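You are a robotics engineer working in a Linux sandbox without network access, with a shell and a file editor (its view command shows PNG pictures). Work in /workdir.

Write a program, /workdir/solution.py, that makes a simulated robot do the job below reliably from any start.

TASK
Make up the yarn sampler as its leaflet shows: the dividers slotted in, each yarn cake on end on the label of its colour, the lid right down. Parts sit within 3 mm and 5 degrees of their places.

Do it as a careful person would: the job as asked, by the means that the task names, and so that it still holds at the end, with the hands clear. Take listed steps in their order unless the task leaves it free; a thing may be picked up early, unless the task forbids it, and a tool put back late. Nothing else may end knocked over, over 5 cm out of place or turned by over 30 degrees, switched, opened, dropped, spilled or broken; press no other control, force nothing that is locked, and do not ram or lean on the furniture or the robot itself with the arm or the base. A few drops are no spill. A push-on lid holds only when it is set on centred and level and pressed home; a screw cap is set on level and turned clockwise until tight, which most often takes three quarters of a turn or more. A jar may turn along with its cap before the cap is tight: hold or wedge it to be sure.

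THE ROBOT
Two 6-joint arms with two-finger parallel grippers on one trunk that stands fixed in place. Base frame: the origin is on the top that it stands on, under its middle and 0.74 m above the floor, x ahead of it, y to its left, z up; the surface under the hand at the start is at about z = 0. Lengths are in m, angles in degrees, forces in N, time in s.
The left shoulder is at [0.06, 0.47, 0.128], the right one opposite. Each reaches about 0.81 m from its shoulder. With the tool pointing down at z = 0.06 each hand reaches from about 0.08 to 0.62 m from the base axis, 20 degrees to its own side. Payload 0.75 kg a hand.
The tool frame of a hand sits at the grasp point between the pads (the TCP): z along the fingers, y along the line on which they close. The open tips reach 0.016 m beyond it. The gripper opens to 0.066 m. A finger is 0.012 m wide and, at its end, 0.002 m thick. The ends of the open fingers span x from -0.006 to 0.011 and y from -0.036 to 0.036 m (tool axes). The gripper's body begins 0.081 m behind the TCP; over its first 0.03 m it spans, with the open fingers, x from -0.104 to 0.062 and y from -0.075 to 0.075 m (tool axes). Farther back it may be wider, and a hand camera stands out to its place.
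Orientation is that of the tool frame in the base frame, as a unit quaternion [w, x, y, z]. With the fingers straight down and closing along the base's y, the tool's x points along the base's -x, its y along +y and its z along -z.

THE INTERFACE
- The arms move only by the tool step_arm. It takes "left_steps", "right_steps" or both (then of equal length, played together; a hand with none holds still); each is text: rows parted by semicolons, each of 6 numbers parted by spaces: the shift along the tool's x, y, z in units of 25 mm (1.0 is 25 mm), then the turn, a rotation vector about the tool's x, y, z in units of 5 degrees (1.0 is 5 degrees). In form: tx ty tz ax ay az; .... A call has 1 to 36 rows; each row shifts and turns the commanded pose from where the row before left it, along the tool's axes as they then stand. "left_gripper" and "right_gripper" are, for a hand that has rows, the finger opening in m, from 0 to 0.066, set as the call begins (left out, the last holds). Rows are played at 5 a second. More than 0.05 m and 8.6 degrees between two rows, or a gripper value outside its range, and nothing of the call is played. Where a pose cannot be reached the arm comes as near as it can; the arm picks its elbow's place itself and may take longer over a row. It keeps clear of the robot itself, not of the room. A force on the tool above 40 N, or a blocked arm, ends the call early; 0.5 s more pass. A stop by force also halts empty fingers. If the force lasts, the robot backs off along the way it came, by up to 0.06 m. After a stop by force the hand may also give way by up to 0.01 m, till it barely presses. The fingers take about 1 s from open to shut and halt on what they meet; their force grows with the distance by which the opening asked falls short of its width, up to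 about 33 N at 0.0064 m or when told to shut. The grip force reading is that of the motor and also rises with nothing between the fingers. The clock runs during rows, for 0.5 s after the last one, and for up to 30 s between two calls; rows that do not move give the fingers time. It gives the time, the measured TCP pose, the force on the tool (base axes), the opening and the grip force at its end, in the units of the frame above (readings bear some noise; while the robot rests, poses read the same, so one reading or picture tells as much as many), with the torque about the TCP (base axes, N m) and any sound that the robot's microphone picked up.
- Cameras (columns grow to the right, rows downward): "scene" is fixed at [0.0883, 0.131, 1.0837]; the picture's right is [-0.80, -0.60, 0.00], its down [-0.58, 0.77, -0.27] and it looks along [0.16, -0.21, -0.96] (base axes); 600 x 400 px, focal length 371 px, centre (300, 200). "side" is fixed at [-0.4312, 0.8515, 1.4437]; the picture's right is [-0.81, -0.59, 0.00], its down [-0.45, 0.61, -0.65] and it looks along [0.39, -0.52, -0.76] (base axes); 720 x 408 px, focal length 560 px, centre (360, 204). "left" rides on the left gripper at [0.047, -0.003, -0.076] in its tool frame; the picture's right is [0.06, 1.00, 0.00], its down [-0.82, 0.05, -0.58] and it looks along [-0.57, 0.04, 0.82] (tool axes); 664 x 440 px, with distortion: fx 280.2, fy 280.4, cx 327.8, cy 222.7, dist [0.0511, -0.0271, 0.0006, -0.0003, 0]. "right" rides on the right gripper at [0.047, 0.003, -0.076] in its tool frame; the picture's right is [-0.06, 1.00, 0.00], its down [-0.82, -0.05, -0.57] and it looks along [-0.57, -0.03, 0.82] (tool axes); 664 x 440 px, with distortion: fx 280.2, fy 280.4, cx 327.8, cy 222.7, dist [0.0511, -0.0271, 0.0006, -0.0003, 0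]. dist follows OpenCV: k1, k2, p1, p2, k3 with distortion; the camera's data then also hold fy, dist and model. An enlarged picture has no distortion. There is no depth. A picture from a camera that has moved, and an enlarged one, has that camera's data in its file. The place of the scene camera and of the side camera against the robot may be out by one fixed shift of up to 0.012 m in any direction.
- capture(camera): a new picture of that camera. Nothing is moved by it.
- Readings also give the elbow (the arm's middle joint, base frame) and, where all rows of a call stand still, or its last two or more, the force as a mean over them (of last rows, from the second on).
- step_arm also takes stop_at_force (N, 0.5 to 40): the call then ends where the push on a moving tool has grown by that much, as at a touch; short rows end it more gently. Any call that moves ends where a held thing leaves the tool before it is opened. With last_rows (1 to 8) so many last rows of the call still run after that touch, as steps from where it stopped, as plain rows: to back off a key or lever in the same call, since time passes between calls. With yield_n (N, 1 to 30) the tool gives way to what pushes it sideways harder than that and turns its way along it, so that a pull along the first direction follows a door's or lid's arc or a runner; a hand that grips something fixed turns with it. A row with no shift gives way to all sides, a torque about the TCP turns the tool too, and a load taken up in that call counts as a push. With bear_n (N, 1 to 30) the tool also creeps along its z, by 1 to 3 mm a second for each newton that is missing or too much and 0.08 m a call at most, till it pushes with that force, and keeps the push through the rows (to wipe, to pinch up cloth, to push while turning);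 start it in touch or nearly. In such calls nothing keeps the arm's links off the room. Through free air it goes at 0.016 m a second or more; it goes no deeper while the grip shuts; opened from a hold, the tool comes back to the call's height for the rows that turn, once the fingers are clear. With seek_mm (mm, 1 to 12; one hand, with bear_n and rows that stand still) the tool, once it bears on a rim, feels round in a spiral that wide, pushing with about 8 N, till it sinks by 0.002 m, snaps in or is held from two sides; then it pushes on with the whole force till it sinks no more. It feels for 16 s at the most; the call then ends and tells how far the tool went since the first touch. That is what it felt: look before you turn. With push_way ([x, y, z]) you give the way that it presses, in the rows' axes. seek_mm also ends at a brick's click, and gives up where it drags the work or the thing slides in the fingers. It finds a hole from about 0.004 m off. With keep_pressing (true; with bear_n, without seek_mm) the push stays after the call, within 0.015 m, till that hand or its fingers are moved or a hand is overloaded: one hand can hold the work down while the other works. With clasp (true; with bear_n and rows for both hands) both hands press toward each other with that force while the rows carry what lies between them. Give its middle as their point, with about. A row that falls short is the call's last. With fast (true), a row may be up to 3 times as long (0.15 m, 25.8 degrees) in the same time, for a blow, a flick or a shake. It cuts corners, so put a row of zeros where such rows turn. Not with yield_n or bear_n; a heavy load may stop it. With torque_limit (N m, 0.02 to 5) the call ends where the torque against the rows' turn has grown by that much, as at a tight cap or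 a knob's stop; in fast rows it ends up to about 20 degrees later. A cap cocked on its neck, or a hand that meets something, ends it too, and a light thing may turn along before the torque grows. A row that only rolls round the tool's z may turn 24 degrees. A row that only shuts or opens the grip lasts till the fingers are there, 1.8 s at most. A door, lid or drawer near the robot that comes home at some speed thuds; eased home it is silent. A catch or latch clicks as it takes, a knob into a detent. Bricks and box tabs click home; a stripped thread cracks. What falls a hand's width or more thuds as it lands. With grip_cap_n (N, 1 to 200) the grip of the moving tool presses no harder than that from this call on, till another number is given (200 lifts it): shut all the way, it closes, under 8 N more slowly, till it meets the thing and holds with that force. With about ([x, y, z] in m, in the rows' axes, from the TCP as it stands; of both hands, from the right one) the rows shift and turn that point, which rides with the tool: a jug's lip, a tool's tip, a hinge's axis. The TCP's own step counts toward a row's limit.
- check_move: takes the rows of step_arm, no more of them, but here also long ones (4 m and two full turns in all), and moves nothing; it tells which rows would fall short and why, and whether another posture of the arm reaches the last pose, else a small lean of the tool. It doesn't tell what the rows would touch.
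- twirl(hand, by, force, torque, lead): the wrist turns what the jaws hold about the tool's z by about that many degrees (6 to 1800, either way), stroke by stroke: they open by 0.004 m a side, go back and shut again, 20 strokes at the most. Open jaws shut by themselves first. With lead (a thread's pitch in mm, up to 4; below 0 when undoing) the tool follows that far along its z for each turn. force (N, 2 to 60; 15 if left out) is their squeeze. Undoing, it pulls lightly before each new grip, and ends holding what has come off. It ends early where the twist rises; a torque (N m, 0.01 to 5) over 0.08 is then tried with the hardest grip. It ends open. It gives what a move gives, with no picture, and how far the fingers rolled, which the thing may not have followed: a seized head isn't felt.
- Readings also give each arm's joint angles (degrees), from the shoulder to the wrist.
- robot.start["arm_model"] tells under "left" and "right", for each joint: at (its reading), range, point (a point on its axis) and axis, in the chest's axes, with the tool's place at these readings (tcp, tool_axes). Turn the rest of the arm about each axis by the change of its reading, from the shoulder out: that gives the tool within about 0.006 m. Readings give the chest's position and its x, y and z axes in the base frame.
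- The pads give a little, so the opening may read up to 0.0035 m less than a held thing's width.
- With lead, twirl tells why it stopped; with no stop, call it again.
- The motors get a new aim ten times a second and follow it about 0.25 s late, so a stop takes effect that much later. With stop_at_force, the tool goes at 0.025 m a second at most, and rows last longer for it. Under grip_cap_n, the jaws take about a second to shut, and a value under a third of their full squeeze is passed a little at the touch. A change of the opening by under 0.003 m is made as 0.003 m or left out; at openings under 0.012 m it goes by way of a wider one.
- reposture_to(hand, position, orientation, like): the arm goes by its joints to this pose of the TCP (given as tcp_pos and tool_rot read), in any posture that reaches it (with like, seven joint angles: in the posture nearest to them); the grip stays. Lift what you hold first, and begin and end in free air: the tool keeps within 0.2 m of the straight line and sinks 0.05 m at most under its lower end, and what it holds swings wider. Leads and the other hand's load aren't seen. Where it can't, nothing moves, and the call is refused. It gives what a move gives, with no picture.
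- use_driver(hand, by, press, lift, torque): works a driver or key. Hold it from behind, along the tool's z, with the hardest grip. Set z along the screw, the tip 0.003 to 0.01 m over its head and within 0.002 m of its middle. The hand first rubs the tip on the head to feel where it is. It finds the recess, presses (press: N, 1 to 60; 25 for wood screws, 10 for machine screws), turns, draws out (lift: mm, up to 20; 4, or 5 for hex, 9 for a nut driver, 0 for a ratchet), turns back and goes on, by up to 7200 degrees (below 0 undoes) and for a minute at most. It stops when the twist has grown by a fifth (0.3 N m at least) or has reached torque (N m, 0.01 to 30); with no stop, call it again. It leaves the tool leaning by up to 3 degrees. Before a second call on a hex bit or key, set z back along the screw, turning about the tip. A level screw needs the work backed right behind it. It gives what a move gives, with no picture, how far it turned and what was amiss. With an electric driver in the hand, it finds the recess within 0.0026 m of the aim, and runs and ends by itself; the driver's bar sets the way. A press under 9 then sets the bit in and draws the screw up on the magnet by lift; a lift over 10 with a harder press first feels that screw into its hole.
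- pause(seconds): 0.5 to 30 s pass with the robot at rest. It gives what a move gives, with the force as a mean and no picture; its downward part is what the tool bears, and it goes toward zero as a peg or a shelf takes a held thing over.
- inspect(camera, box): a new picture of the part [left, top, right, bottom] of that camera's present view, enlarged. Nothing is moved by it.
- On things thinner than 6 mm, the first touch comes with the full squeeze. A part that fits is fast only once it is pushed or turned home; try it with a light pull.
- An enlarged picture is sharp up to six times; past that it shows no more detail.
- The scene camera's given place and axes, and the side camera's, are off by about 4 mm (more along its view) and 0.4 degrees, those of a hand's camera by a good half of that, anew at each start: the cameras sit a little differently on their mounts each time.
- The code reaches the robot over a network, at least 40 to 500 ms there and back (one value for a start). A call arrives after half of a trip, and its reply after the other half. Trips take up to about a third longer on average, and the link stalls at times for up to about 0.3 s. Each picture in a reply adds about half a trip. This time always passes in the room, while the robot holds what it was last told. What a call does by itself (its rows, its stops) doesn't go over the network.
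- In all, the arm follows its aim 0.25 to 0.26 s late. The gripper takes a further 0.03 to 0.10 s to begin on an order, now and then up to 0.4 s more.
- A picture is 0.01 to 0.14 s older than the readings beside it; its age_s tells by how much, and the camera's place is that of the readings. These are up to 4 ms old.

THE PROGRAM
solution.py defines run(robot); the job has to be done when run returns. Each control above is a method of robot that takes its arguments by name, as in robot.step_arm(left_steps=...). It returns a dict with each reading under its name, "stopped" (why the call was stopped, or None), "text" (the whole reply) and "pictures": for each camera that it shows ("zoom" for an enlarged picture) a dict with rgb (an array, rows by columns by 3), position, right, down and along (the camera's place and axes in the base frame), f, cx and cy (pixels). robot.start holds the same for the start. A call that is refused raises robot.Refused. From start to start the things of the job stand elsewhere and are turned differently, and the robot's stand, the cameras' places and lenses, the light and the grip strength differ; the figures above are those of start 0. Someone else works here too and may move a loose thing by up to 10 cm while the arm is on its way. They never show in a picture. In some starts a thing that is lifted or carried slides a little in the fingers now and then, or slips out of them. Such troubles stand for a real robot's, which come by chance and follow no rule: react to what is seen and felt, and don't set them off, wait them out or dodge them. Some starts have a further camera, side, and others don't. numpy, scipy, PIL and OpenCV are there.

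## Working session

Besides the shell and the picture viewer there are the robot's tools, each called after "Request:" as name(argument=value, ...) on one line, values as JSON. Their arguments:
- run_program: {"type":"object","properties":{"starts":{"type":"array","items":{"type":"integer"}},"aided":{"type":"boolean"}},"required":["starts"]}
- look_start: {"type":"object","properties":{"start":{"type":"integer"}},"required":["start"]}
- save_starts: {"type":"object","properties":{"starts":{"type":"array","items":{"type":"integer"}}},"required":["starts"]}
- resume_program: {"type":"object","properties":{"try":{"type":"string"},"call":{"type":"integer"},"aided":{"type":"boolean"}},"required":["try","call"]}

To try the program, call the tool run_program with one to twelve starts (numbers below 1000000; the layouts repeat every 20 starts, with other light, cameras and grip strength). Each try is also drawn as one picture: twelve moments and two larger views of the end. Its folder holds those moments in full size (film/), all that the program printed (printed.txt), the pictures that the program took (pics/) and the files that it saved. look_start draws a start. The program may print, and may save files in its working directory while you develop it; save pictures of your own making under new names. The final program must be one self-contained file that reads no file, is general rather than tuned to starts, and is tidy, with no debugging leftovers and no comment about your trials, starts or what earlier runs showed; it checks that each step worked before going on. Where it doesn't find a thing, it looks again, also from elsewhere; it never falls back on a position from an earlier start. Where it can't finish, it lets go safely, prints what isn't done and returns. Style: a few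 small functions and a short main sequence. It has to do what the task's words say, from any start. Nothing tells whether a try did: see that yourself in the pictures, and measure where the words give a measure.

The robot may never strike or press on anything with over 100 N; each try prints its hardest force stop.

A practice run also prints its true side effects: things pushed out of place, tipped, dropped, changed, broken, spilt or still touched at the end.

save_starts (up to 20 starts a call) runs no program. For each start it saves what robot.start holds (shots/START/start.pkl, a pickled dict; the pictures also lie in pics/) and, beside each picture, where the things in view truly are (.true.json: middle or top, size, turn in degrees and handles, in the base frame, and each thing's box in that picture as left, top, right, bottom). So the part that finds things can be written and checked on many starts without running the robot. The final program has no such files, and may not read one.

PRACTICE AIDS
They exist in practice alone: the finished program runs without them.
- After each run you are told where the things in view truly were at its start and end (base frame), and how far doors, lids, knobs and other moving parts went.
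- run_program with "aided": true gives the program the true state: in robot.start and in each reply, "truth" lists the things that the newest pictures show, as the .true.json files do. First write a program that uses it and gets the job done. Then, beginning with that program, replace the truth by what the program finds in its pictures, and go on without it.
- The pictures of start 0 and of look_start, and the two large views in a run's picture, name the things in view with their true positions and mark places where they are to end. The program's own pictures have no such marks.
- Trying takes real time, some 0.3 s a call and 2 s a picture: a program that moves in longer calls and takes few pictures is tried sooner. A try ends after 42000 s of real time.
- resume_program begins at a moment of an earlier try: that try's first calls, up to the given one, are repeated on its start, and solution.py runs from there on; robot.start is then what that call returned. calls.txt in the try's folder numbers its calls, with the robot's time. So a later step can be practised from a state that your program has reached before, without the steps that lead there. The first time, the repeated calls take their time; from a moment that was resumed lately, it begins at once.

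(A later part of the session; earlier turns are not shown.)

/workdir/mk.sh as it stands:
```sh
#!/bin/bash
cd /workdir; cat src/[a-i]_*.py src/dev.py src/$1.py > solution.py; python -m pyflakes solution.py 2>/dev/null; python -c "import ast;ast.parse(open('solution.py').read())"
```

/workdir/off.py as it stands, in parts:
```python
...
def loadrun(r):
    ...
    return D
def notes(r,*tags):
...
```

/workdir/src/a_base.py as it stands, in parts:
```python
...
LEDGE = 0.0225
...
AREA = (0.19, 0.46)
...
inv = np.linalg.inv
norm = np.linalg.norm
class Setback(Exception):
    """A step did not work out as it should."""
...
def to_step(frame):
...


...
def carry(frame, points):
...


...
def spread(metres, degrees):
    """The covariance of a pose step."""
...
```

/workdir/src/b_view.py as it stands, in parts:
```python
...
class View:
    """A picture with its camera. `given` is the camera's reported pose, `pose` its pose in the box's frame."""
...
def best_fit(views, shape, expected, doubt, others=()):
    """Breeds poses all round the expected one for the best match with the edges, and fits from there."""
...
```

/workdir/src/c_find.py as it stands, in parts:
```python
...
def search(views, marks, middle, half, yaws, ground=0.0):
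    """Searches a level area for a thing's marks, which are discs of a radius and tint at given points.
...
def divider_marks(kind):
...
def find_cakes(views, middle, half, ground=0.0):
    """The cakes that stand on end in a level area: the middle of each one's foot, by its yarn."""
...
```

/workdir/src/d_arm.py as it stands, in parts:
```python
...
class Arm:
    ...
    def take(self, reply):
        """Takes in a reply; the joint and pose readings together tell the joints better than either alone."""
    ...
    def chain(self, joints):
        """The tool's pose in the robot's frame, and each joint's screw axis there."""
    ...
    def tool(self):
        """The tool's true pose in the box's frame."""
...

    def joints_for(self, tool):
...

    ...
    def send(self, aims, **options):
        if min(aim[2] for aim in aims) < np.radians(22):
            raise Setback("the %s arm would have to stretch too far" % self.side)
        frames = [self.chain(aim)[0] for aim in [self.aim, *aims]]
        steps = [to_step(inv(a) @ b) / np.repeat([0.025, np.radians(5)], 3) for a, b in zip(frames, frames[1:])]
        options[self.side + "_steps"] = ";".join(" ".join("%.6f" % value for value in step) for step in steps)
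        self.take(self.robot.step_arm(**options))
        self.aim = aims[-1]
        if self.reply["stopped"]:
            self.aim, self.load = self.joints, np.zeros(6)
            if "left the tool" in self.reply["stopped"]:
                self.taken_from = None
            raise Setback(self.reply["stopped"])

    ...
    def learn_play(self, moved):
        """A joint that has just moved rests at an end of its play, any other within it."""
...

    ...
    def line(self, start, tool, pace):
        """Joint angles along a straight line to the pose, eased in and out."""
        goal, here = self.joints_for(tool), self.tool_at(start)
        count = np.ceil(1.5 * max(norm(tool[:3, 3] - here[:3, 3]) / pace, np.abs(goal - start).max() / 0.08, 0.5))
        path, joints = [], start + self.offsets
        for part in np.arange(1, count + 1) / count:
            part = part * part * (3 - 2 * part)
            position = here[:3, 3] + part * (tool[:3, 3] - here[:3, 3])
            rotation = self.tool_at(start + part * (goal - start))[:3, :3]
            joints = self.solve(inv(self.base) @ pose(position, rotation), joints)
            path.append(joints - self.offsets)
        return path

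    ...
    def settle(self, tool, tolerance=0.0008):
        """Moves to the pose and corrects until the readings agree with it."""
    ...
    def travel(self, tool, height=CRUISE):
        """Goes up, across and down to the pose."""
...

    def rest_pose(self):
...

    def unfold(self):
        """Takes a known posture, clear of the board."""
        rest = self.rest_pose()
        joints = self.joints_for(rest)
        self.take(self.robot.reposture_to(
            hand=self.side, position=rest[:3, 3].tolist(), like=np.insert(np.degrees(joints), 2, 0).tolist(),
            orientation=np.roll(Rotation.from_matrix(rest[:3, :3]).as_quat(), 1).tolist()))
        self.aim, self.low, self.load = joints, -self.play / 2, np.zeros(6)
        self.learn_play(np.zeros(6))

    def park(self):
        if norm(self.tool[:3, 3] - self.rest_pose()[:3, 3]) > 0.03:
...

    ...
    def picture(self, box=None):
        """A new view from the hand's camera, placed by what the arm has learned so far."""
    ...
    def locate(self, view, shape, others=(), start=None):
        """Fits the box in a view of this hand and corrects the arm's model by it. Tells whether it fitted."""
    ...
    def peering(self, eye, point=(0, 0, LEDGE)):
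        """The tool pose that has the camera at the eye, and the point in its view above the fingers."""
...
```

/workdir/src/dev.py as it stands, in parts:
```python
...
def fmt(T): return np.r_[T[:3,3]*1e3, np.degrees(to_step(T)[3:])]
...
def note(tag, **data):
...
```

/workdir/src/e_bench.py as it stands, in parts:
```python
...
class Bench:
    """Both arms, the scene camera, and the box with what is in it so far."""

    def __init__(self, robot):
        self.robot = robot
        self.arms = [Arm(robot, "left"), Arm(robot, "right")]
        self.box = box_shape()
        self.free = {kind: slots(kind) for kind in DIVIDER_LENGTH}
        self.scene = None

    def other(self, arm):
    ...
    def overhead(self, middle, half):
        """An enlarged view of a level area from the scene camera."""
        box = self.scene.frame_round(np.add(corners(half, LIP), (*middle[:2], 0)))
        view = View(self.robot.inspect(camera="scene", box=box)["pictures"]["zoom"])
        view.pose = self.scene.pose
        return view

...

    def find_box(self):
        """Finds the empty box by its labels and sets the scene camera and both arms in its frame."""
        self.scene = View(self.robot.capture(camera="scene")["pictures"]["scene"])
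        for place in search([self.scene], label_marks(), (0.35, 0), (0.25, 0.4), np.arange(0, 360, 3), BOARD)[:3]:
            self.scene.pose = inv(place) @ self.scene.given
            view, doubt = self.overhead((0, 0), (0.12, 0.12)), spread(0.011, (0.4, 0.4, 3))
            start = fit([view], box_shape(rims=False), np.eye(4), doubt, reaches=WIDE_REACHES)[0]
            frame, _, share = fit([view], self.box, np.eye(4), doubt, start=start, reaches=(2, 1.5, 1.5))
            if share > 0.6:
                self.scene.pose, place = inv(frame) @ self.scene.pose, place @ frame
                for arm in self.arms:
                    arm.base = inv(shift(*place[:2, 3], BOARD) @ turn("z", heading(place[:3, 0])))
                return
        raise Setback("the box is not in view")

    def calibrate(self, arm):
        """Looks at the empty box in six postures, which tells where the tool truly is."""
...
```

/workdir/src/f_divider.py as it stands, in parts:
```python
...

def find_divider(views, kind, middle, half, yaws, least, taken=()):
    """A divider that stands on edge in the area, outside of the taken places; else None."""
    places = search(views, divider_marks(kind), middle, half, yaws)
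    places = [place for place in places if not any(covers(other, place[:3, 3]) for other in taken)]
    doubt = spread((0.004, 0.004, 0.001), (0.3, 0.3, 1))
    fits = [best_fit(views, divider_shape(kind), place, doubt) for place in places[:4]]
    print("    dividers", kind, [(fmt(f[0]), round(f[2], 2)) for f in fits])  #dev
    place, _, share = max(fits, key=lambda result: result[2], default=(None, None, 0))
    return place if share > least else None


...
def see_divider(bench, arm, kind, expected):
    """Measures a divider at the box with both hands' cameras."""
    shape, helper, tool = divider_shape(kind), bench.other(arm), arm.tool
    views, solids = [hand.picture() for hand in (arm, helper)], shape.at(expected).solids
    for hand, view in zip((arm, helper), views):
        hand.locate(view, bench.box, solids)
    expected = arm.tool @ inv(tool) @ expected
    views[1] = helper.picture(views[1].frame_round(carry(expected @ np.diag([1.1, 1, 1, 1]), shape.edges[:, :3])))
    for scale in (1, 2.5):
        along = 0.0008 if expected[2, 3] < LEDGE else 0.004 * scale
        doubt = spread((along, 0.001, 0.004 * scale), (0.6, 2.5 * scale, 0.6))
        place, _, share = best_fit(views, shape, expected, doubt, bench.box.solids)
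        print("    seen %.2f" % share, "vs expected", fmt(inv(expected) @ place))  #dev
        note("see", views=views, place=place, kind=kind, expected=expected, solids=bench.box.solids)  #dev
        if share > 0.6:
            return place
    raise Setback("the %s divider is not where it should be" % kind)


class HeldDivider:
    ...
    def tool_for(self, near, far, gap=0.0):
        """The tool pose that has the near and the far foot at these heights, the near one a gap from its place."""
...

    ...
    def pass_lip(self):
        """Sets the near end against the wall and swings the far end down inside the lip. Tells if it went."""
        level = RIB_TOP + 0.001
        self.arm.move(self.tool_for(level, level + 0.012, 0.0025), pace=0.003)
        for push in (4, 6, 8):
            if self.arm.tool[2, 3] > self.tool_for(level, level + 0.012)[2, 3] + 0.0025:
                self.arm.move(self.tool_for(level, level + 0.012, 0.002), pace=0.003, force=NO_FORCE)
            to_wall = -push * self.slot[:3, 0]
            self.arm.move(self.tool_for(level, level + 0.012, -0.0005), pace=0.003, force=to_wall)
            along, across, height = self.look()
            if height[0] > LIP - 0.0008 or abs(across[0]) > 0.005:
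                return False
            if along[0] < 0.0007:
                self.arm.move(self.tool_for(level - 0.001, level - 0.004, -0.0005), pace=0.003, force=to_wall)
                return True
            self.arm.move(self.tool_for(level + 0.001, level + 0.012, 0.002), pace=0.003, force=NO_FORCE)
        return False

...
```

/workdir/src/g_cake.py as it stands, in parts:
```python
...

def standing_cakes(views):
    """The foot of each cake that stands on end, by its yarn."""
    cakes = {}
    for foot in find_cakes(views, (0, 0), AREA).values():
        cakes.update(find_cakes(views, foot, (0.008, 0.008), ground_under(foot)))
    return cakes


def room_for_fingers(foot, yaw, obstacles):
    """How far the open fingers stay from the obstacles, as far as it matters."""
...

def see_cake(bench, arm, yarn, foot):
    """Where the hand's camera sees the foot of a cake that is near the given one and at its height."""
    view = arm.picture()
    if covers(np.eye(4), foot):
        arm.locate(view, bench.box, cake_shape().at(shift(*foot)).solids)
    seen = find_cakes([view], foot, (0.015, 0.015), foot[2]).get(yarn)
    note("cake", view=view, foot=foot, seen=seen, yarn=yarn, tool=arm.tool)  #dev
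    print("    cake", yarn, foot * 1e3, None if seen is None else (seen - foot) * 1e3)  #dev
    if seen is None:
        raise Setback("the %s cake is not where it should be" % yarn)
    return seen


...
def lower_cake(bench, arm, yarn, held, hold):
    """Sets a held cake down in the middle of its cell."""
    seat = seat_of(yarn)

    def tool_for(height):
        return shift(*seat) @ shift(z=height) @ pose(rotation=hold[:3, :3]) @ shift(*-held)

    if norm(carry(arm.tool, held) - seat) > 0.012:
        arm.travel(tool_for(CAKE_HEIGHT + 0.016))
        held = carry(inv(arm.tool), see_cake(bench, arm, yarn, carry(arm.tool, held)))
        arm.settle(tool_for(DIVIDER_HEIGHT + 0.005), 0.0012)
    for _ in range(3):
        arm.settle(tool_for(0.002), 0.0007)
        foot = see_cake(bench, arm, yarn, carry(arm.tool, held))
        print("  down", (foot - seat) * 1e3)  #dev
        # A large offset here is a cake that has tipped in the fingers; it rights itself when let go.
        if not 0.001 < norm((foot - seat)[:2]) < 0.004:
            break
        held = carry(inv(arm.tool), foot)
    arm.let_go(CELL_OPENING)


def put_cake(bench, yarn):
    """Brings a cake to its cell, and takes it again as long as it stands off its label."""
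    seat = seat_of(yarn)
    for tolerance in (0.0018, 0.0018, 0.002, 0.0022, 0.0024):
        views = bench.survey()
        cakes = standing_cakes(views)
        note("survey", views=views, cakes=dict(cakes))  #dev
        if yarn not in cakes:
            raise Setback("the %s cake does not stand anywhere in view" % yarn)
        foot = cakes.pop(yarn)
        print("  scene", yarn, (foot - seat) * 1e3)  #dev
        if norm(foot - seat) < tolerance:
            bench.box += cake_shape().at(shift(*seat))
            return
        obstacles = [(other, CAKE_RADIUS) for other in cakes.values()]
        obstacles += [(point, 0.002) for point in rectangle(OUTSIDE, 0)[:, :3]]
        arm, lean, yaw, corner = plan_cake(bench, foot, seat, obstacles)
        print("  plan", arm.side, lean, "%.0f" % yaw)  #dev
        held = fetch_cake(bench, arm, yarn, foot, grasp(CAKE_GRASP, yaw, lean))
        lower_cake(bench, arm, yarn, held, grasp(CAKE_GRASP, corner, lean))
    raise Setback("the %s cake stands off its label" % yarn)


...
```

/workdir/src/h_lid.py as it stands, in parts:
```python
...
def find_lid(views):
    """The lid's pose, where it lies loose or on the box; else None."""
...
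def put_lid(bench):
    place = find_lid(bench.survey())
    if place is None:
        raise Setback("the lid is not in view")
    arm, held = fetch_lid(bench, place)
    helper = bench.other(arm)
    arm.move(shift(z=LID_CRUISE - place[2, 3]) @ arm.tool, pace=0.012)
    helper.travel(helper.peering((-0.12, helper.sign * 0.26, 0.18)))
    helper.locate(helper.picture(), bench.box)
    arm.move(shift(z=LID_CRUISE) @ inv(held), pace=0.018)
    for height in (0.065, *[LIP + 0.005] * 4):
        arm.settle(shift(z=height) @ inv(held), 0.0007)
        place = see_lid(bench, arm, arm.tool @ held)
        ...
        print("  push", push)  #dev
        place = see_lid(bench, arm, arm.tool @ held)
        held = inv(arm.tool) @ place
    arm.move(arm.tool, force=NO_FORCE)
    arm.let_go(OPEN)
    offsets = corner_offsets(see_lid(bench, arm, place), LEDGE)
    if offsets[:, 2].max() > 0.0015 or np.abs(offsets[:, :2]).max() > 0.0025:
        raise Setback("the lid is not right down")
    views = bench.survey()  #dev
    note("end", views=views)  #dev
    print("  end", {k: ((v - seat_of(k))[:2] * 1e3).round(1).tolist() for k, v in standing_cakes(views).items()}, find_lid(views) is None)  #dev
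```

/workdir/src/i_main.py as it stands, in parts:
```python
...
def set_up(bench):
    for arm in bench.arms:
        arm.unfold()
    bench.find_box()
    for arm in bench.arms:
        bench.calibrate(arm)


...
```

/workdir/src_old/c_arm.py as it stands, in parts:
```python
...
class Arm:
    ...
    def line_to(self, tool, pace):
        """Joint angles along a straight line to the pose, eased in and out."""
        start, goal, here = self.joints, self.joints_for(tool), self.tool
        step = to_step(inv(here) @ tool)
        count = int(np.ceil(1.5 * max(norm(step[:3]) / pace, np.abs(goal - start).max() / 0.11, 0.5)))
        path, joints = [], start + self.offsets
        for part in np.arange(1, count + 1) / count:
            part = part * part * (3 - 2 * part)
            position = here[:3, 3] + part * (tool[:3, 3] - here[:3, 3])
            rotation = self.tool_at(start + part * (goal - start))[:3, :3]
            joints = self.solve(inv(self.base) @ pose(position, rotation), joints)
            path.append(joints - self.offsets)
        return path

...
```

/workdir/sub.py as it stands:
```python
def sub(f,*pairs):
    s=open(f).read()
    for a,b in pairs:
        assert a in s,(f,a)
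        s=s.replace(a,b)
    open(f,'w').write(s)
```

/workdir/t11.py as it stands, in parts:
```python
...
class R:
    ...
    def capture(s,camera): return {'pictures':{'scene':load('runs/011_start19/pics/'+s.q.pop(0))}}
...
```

```bash
cd /workdir && cat > t35.py <<'E'
import glob,re,numpy as np
num=lambda s:np.array([float(x) for x in re.findall(r'-?\d+\.?\d*(?:e[-+]?\d+)?',s)])
import sys
for f in sorted(glob.glob('runs/%s*/log.txt'%sys.argv[1])):
    cur=None;ev=[]
    for l in open(f):
        if l.startswith('== '): cur=l.strip()[3:]
        m=re.match(r'    seen (\S+) vs expected (.*)',l)
        if m:
            v=num(m.group(2))
            if abs(v[0])>3.5 or abs(v[2])>3.5 or abs(v[4])>3.5: ev.append((cur,'div',m.group(1),v))
        m=re.match(r'  lid seen (\S+) .* vs expected (\[.*?\])',l)
        if m:
            v=num(m.group(2))
            if np.abs(v[:3]).max()>12 or np.abs(v[3:]).max()>3: ev.append((cur,'lid',m.group(1),v))
        m=re.match(r'    cake \S+ (\[.*?\]) (.*)',l)
        if m and m.group(2)!='None':
            v=num(m.group(2))
            if np.abs(v).max()>4.5: ev.append((cur,'cake',m.group(1),v))
        if l.startswith(('Setback','   !!')): ev.append((cur,l.strip()[:130]))
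    print(f[5:-8])
    for e in ev[:7]: print('    ',*e)
E
python t35.py 02; python - <<'E'
from off import *
D=loadrun('020_start9')
L=D['log']
for i,(n,kw,r) in enumerate(L):
    if r.get('stopped'):
        for j in range(i-3,i+2):
            n,kw,r=L[j]; print(j+1,n,{k:(v if not isinstance(v,str) else len(v.split(';'))) for k,v in kw.items()},r.get('time_s'),r.get('left_tcp_pos'),r.get('left_gripper_width'),r.get('stopped'))
E
```

```text
020_start10
     the lid 572 Setback: the lid is not right down
     the lid 572 Setback: the lid is not in view
     the lid 572 Setback: the lid is not in view
     the lid 572 Setback: the lid is not in view
020_start11
     a dark divider 144 div 0.83 [-1.88  0.87  3.97 -0.33  0.45  0.33]
     the purple cake 469 Setback: the purple cake stands off its label
     the purple cake 469 Setback: the purple cake stands off its label
     the lid 735 Setback: the lid is not right down
     the lid 735 Setback: the lid is not in view
     the lid 735 Setback: the lid is not in view
     the lid 735 Setback: the lid is not in view
020_start12
020_start13
020_start14
     the lid 560 Setback: the lid is not in view
     the lid 560 Setback: the lid is not in view
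     the lid 560 Setback: the lid is not in view
     the lid 560 Setback: the lid is not in view
020_start15
     the purple cake 569 cake [-55.   58.8   6. ] [-7.2  5.2  0. ]
     the cream cake 691 Setback: the cream cake stands off its label
020_start16
020_start17
020_start18
     a dark divider 141 div 0.79 [ 3.01  0.47  6.   -0.21  0.04 -0.22]
     the lid 645 Setback: the lid is not right down
     the lid 645 Setback: the lid is not in view
     the lid 645 Setback: the lid is not in view
     the lid 645 Setback: the lid is not in view
020_start7
     a pale divider 91 div 0.78 [ 1.39  0.13  0.28  0.13 -3.79  0.3 ]
     a pale divider 91 div 0.78 [ 1.41  0.18  0.26  0.29 -3.67  0.22]
     a dark divider 178 !! stopped 186 stopped in row 21 (left hand): the force on the tool passed its limit at 48 N (the readings are from after the stop
     a dark divider 178 Setback: the left arm was stopped in row 21 (left hand): the force on the tool passed its limit at 48 N (the readings are from aft
020_start8
     a pale divider 45 div 0.85 [ 4.46 -0.15  2.58 -0.39 -0.71 -0.08]
     the red cake 279 cake [58.45 63.47  7.32] [-6.4  6.4  0. ]
     the red cake 279 cake [59.88 63.07  7.81] [-6.4  5.2  0. ]
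     the red cake 279 !! stopped 390 stopped in row 3 (left hand): the held thing left the tool; the commanded pose is now the measured one
     the red cake 279 Setback: the left arm was stopped in row 3 (left hand): the held thing left the tool; the commanded pose is now the measured one
     the red cake 279 !! stopped 394 stopped in row 4 (left hand): the held thing left the tool; the commanded pose is now the measured one
020_start9
     a pale divider 45 div 0.71 [-1.39  0.01 -0.29 -0.17  4.22  0.05]
     the lid 606 !! stopped 615 stopped in row 8 (left hand): the held thing left the tool; the commanded pose is now the measured one
     the lid 606 Setback: the left arm was stopped in row 8 (left hand): the held thing left the tool; the commanded pose is now the measured one
     the lid 606 Setback: the lid is not right down
     the lid 606 Setback: the lid is not in view
     the lid 606 Setback: the lid is not in view
021_start107
     a dark divider 139 div 0.77 [-0.52 -0.05  3.8  -0.15 -0.17 -0.03]
     the red cake 234 Setback: the red cake is not where it should be
     the red cake 234 !! stopped 247 stopped (right hand): the arm was blocked (upper arm on something outside); the commanded pose is now the measured 
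     the red cake 234 Setback: row 3 steps farther than a row can; nothing moved
     the red cake 234 Setback: row 3 steps farther than a row can; nothing moved
     the red cake 234 Setback: row 3 steps farther than a row can; nothing moved
     the red cake 234 Setback: row 3 steps farther than a row can; nothing moved
021_start128
     a pale divider 45 div 0.89 [ 4.26 -0.1   2.16 -0.31 -0.94 -0.15]
021_start149
021_start171
021_start194
     the red cake 240 Setback: the red cake is not where it should be
     the red cake 240 !! stopped 253 stopped (right hand): the arm was blocked (upper arm on something outside); the commanded pose is now the measured 
     the red cake 240 Setback: row 3 steps farther than a row can; nothing moved
     the red cake 240 Setback: row 3 steps farther than a row can; nothing moved
     the red cake 240 Setback: row 3 steps farther than a row can; nothing moved
     the red cake 240 Setback: row 3 steps farther than a row can; nothing moved
     the red cake 240 Setback: row 3 steps farther than a row can; nothing moved
021_start215
     a pale divider 45 div 0.75 [ 3.9  -0.2   1.83 -0.55 -0.16 -0.02]
     a dark divider 140 Setback: the dark divider is not where it should be
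     a dark divider 140 !! stopped 184 stopped (right hand): the arm was blocked (upper arm on something outside); the commanded pose is now the measured 
     a dark divider 140 Setback: row 3 steps farther than a row can; nothing moved
     a dark divider 140 Setback: row 3 steps farther than a row can; nothing moved
     a dark divider 140 Setback: row 3 steps farther than a row can; nothing moved
     a dark divider 140 Setback: row 3 steps farther than a row can; nothing moved
021_start220
     a pale divider 45 div 0.87 [ -1.92  -0.16 -11.11  -0.36   1.59  -0.02]
     a dark divider 143 div 0.81 [  0.76   0.3  -13.05   0.18  -0.26   0.03]
     a dark divider 143 div 0.79 [ 3.73  1.01  1.21  1.22 -4.83 -0.68]
021_start241
021_start262
021_start283
021_start304
021_start339
612 step_arm {'left_steps': 11} 1003.1 [0.3357, 0.2541, 0.0705] 0.0659 None
613 step_arm {'left_steps': 3} 1004.4 [0.3356, 0.2529, 0.072] 0.0659 None
614 step_arm {'left_gripper': 0.0, 'grip_cap_n': 200, 'left_steps': 3} 1006.2 [0.3353, 0.2526, 0.0719] 0.0229 None
615 step_arm {'left_steps': 11} 1008.9 [0.3348, 0.2535, 0.128] 0.0 stopped in row 8 (left hand): the held thing left the tool; the commanded pose is now the measured one
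616 capture {'camera': 1} None None None None
```

```bash
cd /workdir && python - <<'E'
from sub import sub
sub('src/d_arm.py',
('''        rest = self.rest_pose()
        joints = self.joints_for(rest)
        self.take(self.robot.reposture_to(
''','''        joints = self.joints_for(self.rest_pose())
        rest = self.chain(joints)[0]
        self.take(self.robot.reposture_to(
'''),
('''        self.aim, self.low, self.load = joints, -self.play / 2, np.zeros(6)
        self.learn_play(np.zeros(6))
''','''        self.aim, self.low, self.load = joints, -self.play / 2, np.zeros(6)
        self.heed_stop()
        self.learn_play(np.zeros(6))
'''),
('''        self.aim = aims[-1]
        if self.reply["stopped"]:
''','''        self.aim = aims[-1]
        self.heed_stop()

    def heed_stop(self):
        if self.reply["stopped"]:
'''),
('''        count = np.ceil(1.5 * max(norm(tool[:3, 3] - here[:3, 3]) / pace, np.abs(goal - start).max() / 0.08, 0.5))
''','''        step = to_step(inv(here) @ tool)
        count = np.ceil(1.5 * max(norm(step[:3]) / pace, norm(step[3:]) / 0.11, np.abs(goal - start).max() / 0.08, 0.5))
'''))
sub('src/f_divider.py',
('''    for scale in (1, 2.5):
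        along = 0.0008 if expected[2, 3] < LEDGE else 0.004 * scale
        doubt = spread((along, 0.001, 0.004 * scale), (0.6, 2.5 * scale, 0.6))
        place, _, share = best_fit(views, shape, expected, doubt, bench.box.solids)
        print("    seen %.2f" % share, "vs expected", fmt(inv(expected) @ place))  #dev
        note("see", views=views, place=place, kind=kind, expected=expected, solids=bench.box.solids)  #dev
        if share > 0.6:
''','''    for scale, least in ((1, 0.62), (2.5, 0.62), (4, 0.62), (0.5, 0.5)):
        along = 0.0008 if expected[2, 3] < LEDGE else 0.004 * scale
        doubt = spread((along, 0.001, 0.004 * scale), (0.6, 2.5 * scale, 0.6))
        place, _, share = best_fit(views, shape, expected, doubt, bench.box.solids)
        print("    seen %.2f" % share, "vs expected", fmt(inv(expected) @ place))  #dev
        note("see", views=views, place=place, kind=kind, expected=expected, solids=bench.box.solids)  #dev
        if share > least:
'''))
sub('src/g_cake.py',
('''def see_cake(bench, arm, yarn, foot):
    """Where the hand's camera sees the foot of a cake that is near the given one and at its height."""
''','''def see_cake(bench, arm, yarn, foot, slide=0.0):
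    """Where the hand's camera sees the foot of a cake that is near the given one, or up to a slide below it."""
'''),
('''    seen = find_cakes([view], foot, (0.015, 0.015), foot[2]).get(yarn)
    note("cake", view=view, foot=foot, seen=seen, yarn=yarn, tool=arm.tool)  #dev
    print("    cake", yarn, foot * 1e3, None if seen is None else (seen - foot) * 1e3)  #dev
    if seen is None:
        raise Setback("the %s cake is not where it should be" % yarn)
    return seen
''','''    levels = [find_cakes([view], foot, (0.015, 0.015), foot[2] - drop) for drop in np.arange(0, slide + 0.001, 0.002)]
    seen = min((cakes[yarn] for cakes in levels if yarn in cakes), default=None,
               key=lambda seen: norm((seen - foot) * (1, 1, 0.2)))
    note("cake", view=view, foot=foot, seen=seen, yarn=yarn, tool=arm.tool)  #dev
    print("    cake", yarn, foot * 1e3, None if seen is None else (seen - foot) * 1e3)  #dev
    if seen is None:
        raise Setback("the %s cake is not where it should be" % yarn)
    return seen
'''),
('''see_cake(bench, arm, yarn, carry(arm.tool, held)))
        arm.settle(tool_for(DIVIDER''','''see_cake(bench, arm, yarn, carry(arm.tool, held), slide=0.018))
        arm.settle(tool_for(DIVIDER'''))
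E
./mk.sh x10; cat > t36.py <<'E'
from off import *
# how the slide search behaves on hover pictures without a slide, and with a simulated one
for r in ['021_start220','021_start128']:
    for n in notes(r,'cake'):
        foot=n['foot']
        if foot[2]<0.04: continue
        out=[]
        for up in (0,0.012):
            f=foot+(0,0,up)
            levels=[find_cakes([n['view']],f,(0.015,0.015),f[2]-d) for d in np.arange(0,0.019,0.002)]
            s=min((c[n['yarn']] for c in levels if n['yarn'] in c),default=None,key=lambda s:norm((s-f)*(1,1,0.2)))
            out.append(None if s is None else (s-foot)*1e3)
        print(n['yarn'],(n['seen']-foot)*1e3,out)
E
python t36.py
```

```text
red [ 0.8 -0.4  0. ] [array([ 0.8, -0.4,  0. ]), array([ 0.8, -0.4,  0. ])]
orange [ 0.  -0.4  0. ] [array([ 0. , -0.4,  0. ]), array([ 0. , -0.4,  0. ])]
yellow [1.2 0.  0. ] [array([1.2, 0. , 0. ]), array([ 0. , -1.2,  2. ])]
green [0.4 0.  0. ] [array([0.4, 0. , 0. ]), array([-0.8, -0.8,  2. ])]
teal [0.4 0.4 0. ] [array([0.4, 0.4, 0. ]), array([-0.8, -0.4,  2. ])]
blue [ 0.  -0.8  0. ] [array([ 0. , -0.8,  0. ]), array([ 0. , -0.8,  0. ])]
purple [0. 0. 0.] [array([0., 0., 0.]), array([0., 0., 0.])]
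pink [0.  0.8 0. ] [array([0. , 0.8, 0. ]), array([-0.8,  0. ,  2. ])]
cream [-0.4 -0.4  0. ] [array([-0.4, -0.4,  0. ]), array([-0.4, -0.4,  0. ])]
red [-1.6 -1.6  0. ] [array([-0.4,  0. , -2. ]), array([-0.4,  0. , -2. ])]
orange [0.  1.6 0. ] [array([0. , 1.6, 0. ]), array([-1.2,  0.8,  2. ])]
yellow [0.8 0.  0. ] [array([0.8, 0. , 0. ]), array([-0.4, -0.8,  2. ])]
green [-1.2 -0.8  0. ] [array([ 0.4,  0. , -2. ]), array([-1.2, -0.8,  0. ])]
teal [0.  1.2 0. ] [array([0. , 1.2, 0. ]), array([-1.2,  0.4,  2. ])]
blue [0.  0.4 0. ] [array([0. , 0.4, 0. ]), array([-0.8, -0.4,  2. ])]
purple [-2.4 -0.4  0. ] [array([ 0. ,  0.8, -4. ]), array([-1.2,  0. , -2. ])]
pink [-2.8 -0.8  0. ] [array([-0.4,  1.2, -4. ]), array([-0.4,  1.2, -4. ])]
cream [0. 0. 0.] [array([0., 0., 0.]), array([0., 0., 0.])]
```

```bash
cd /workdir && python - <<'E'
from sub import sub
sub('src/e_bench.py',
('''    """Both arms, the scene camera, and the box with what is in it so far."""
''','''    """Both arms, a fixed camera, and the box with what is in it so far."""
'''),
('''        self.scene = None
''','''        self.camera = self.scene = None
'''),
('''        """An enlarged view of a level area from the scene camera."""
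''','''        """An enlarged view of a level area from the fixed camera."""
'''),
('''camera="scene", box=box''','''camera=self.camera, box=box'''),
('''    def find_box(self):
        """Finds the empty box by its labels and sets the scene camera and both arms in its frame."""
        self.scene = View(self.robot.capture(camera="scene")["pictures"]["scene"])
''','''    def survey_by_hand(self):
        views = []
        for arm in self.arms:
            for x in (-0.1, 0.08):
                arm.travel(arm.peering((x - 0.07, arm.sign * 0.21, 0.3), (x, arm.sign * 0.21, 0)))
                views.append(arm.picture())
                arm.locate(views[-1], self.box)
            arm.park()
        return views

    def seek(self, what, finder):
        """What the finder makes out from the fixed camera, or else from the hands' cameras."""
        for survey in (self.survey, self.survey_by_hand):
            found = finder(survey())
            if found is not None:
                return found
        raise Setback(what + " is nowhere to be seen")

    def find_box(self, camera):
        """Finds the empty box by its labels and sets the camera and both arms in its frame. Tells if it did."""
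        self.camera, self.scene = camera, View(self.robot.capture(camera=camera)["pictures"][camera])
'''),
('''                return
        raise Setback("the box is not in view")
''','''                return True
        return False
'''))
sub('src/i_main.py',
('''    bench.find_box()
''','''    if not any(bench.find_box(camera) for camera in ("scene", "side") if camera in bench.robot.start["pictures"]):
        raise Setback("the box is nowhere to be seen")
'''))
sub('src/f_divider.py',
('''def find_divider(views, kind, middle, half, yaws, least, taken=()):
    """A divider that stands on edge in the area, outside of the taken places; else None."""
    places = search(views, divider_marks(kind), middle, half, yaws)
''','''def find_divider(views, kind):
    """The pose of a divider that stands on edge outside of the box; else None."""
    taken = [place for place in (np.eye(4), find_lid(views)) if place is not None]
    places = search(views, divider_marks(kind), (0, 0), AREA, np.arange(-90, 90, 2))
'''),
('''    return place if share > least else None''','''    return place if share > 0.7 else None'''),
('''    views = bench.survey()
    taken = [place for place in (np.eye(4), find_lid(views)) if place is not None]
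    place = find_divider(views, kind, (0, 0), AREA, np.arange(-90, 90, 2), 0.7, taken)
    if place is None:
        raise Setback("no %s divider stands on the board" % kind)
''','''    place = bench.seek("a %s divider" % kind, functools.partial(find_divider, kind=kind))
'''))
sub('src/g_cake.py',
('''def standing_cakes(views):
    """The foot of each cake that stands on end, by its yarn."""
''','''def standing_cakes(views, wanted=None):
    """The foot of each cake that stands on end, by its yarn; None if the wanted one is not among them."""
'''),
('''    return cakes


def room''','''    note("survey", views=views, cakes=dict(cakes))  #dev
    return cakes if wanted in (None, *cakes) else None


def room'''),
('''        views = bench.survey()
        cakes = standing_cakes(views)
        note("survey", views=views, cakes=dict(cakes))  #dev
        if yarn not in cakes:
            raise Setback("the %s cake does not stand anywhere in view" % yarn)
''','''        cakes = bench.seek("the %s cake" % yarn, functools.partial(standing_cakes, wanted=yarn))
'''))
sub('src/h_lid.py',
('''    place = find_lid(bench.survey())
    if place is None:
        raise Setback("the lid is not in view")
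''','''    place = bench.seek("the lid", find_lid)
'''))
E
./mk.sh x10; grep -h "  end" runs/021*/log.txt | cut -c1-260
```

```text
  end {'cream': [1.6, 0.2], 'pink': [0.4, -0.2]} False
  end {'pink': [0.8, 0.4], 'cream': [0.2, 0.8]} False
  end {'cream': [-0.8, -0.6], 'pink': [-0.8, -0.2]} False
  end {'pink': [0.2, -0.2], 'cream': [0.4, 1.2]} False
  end {'cream': [-0.2, 1.6], 'pink': [0.4, -0.4]} False
  end {'cream': [-0.2, 0.4], 'pink': [0.8, 1.0]} False
  end {'cream': [-0.0, 1.2], 'pink': [-1.0, 0.8]} False
  end {'cream': [-0.2, 0.2], 'pink': [0.2, 0.6]} False
  end {'cream': [0.4, 0.6], 'pink': [0.4, 0.6]} False
```

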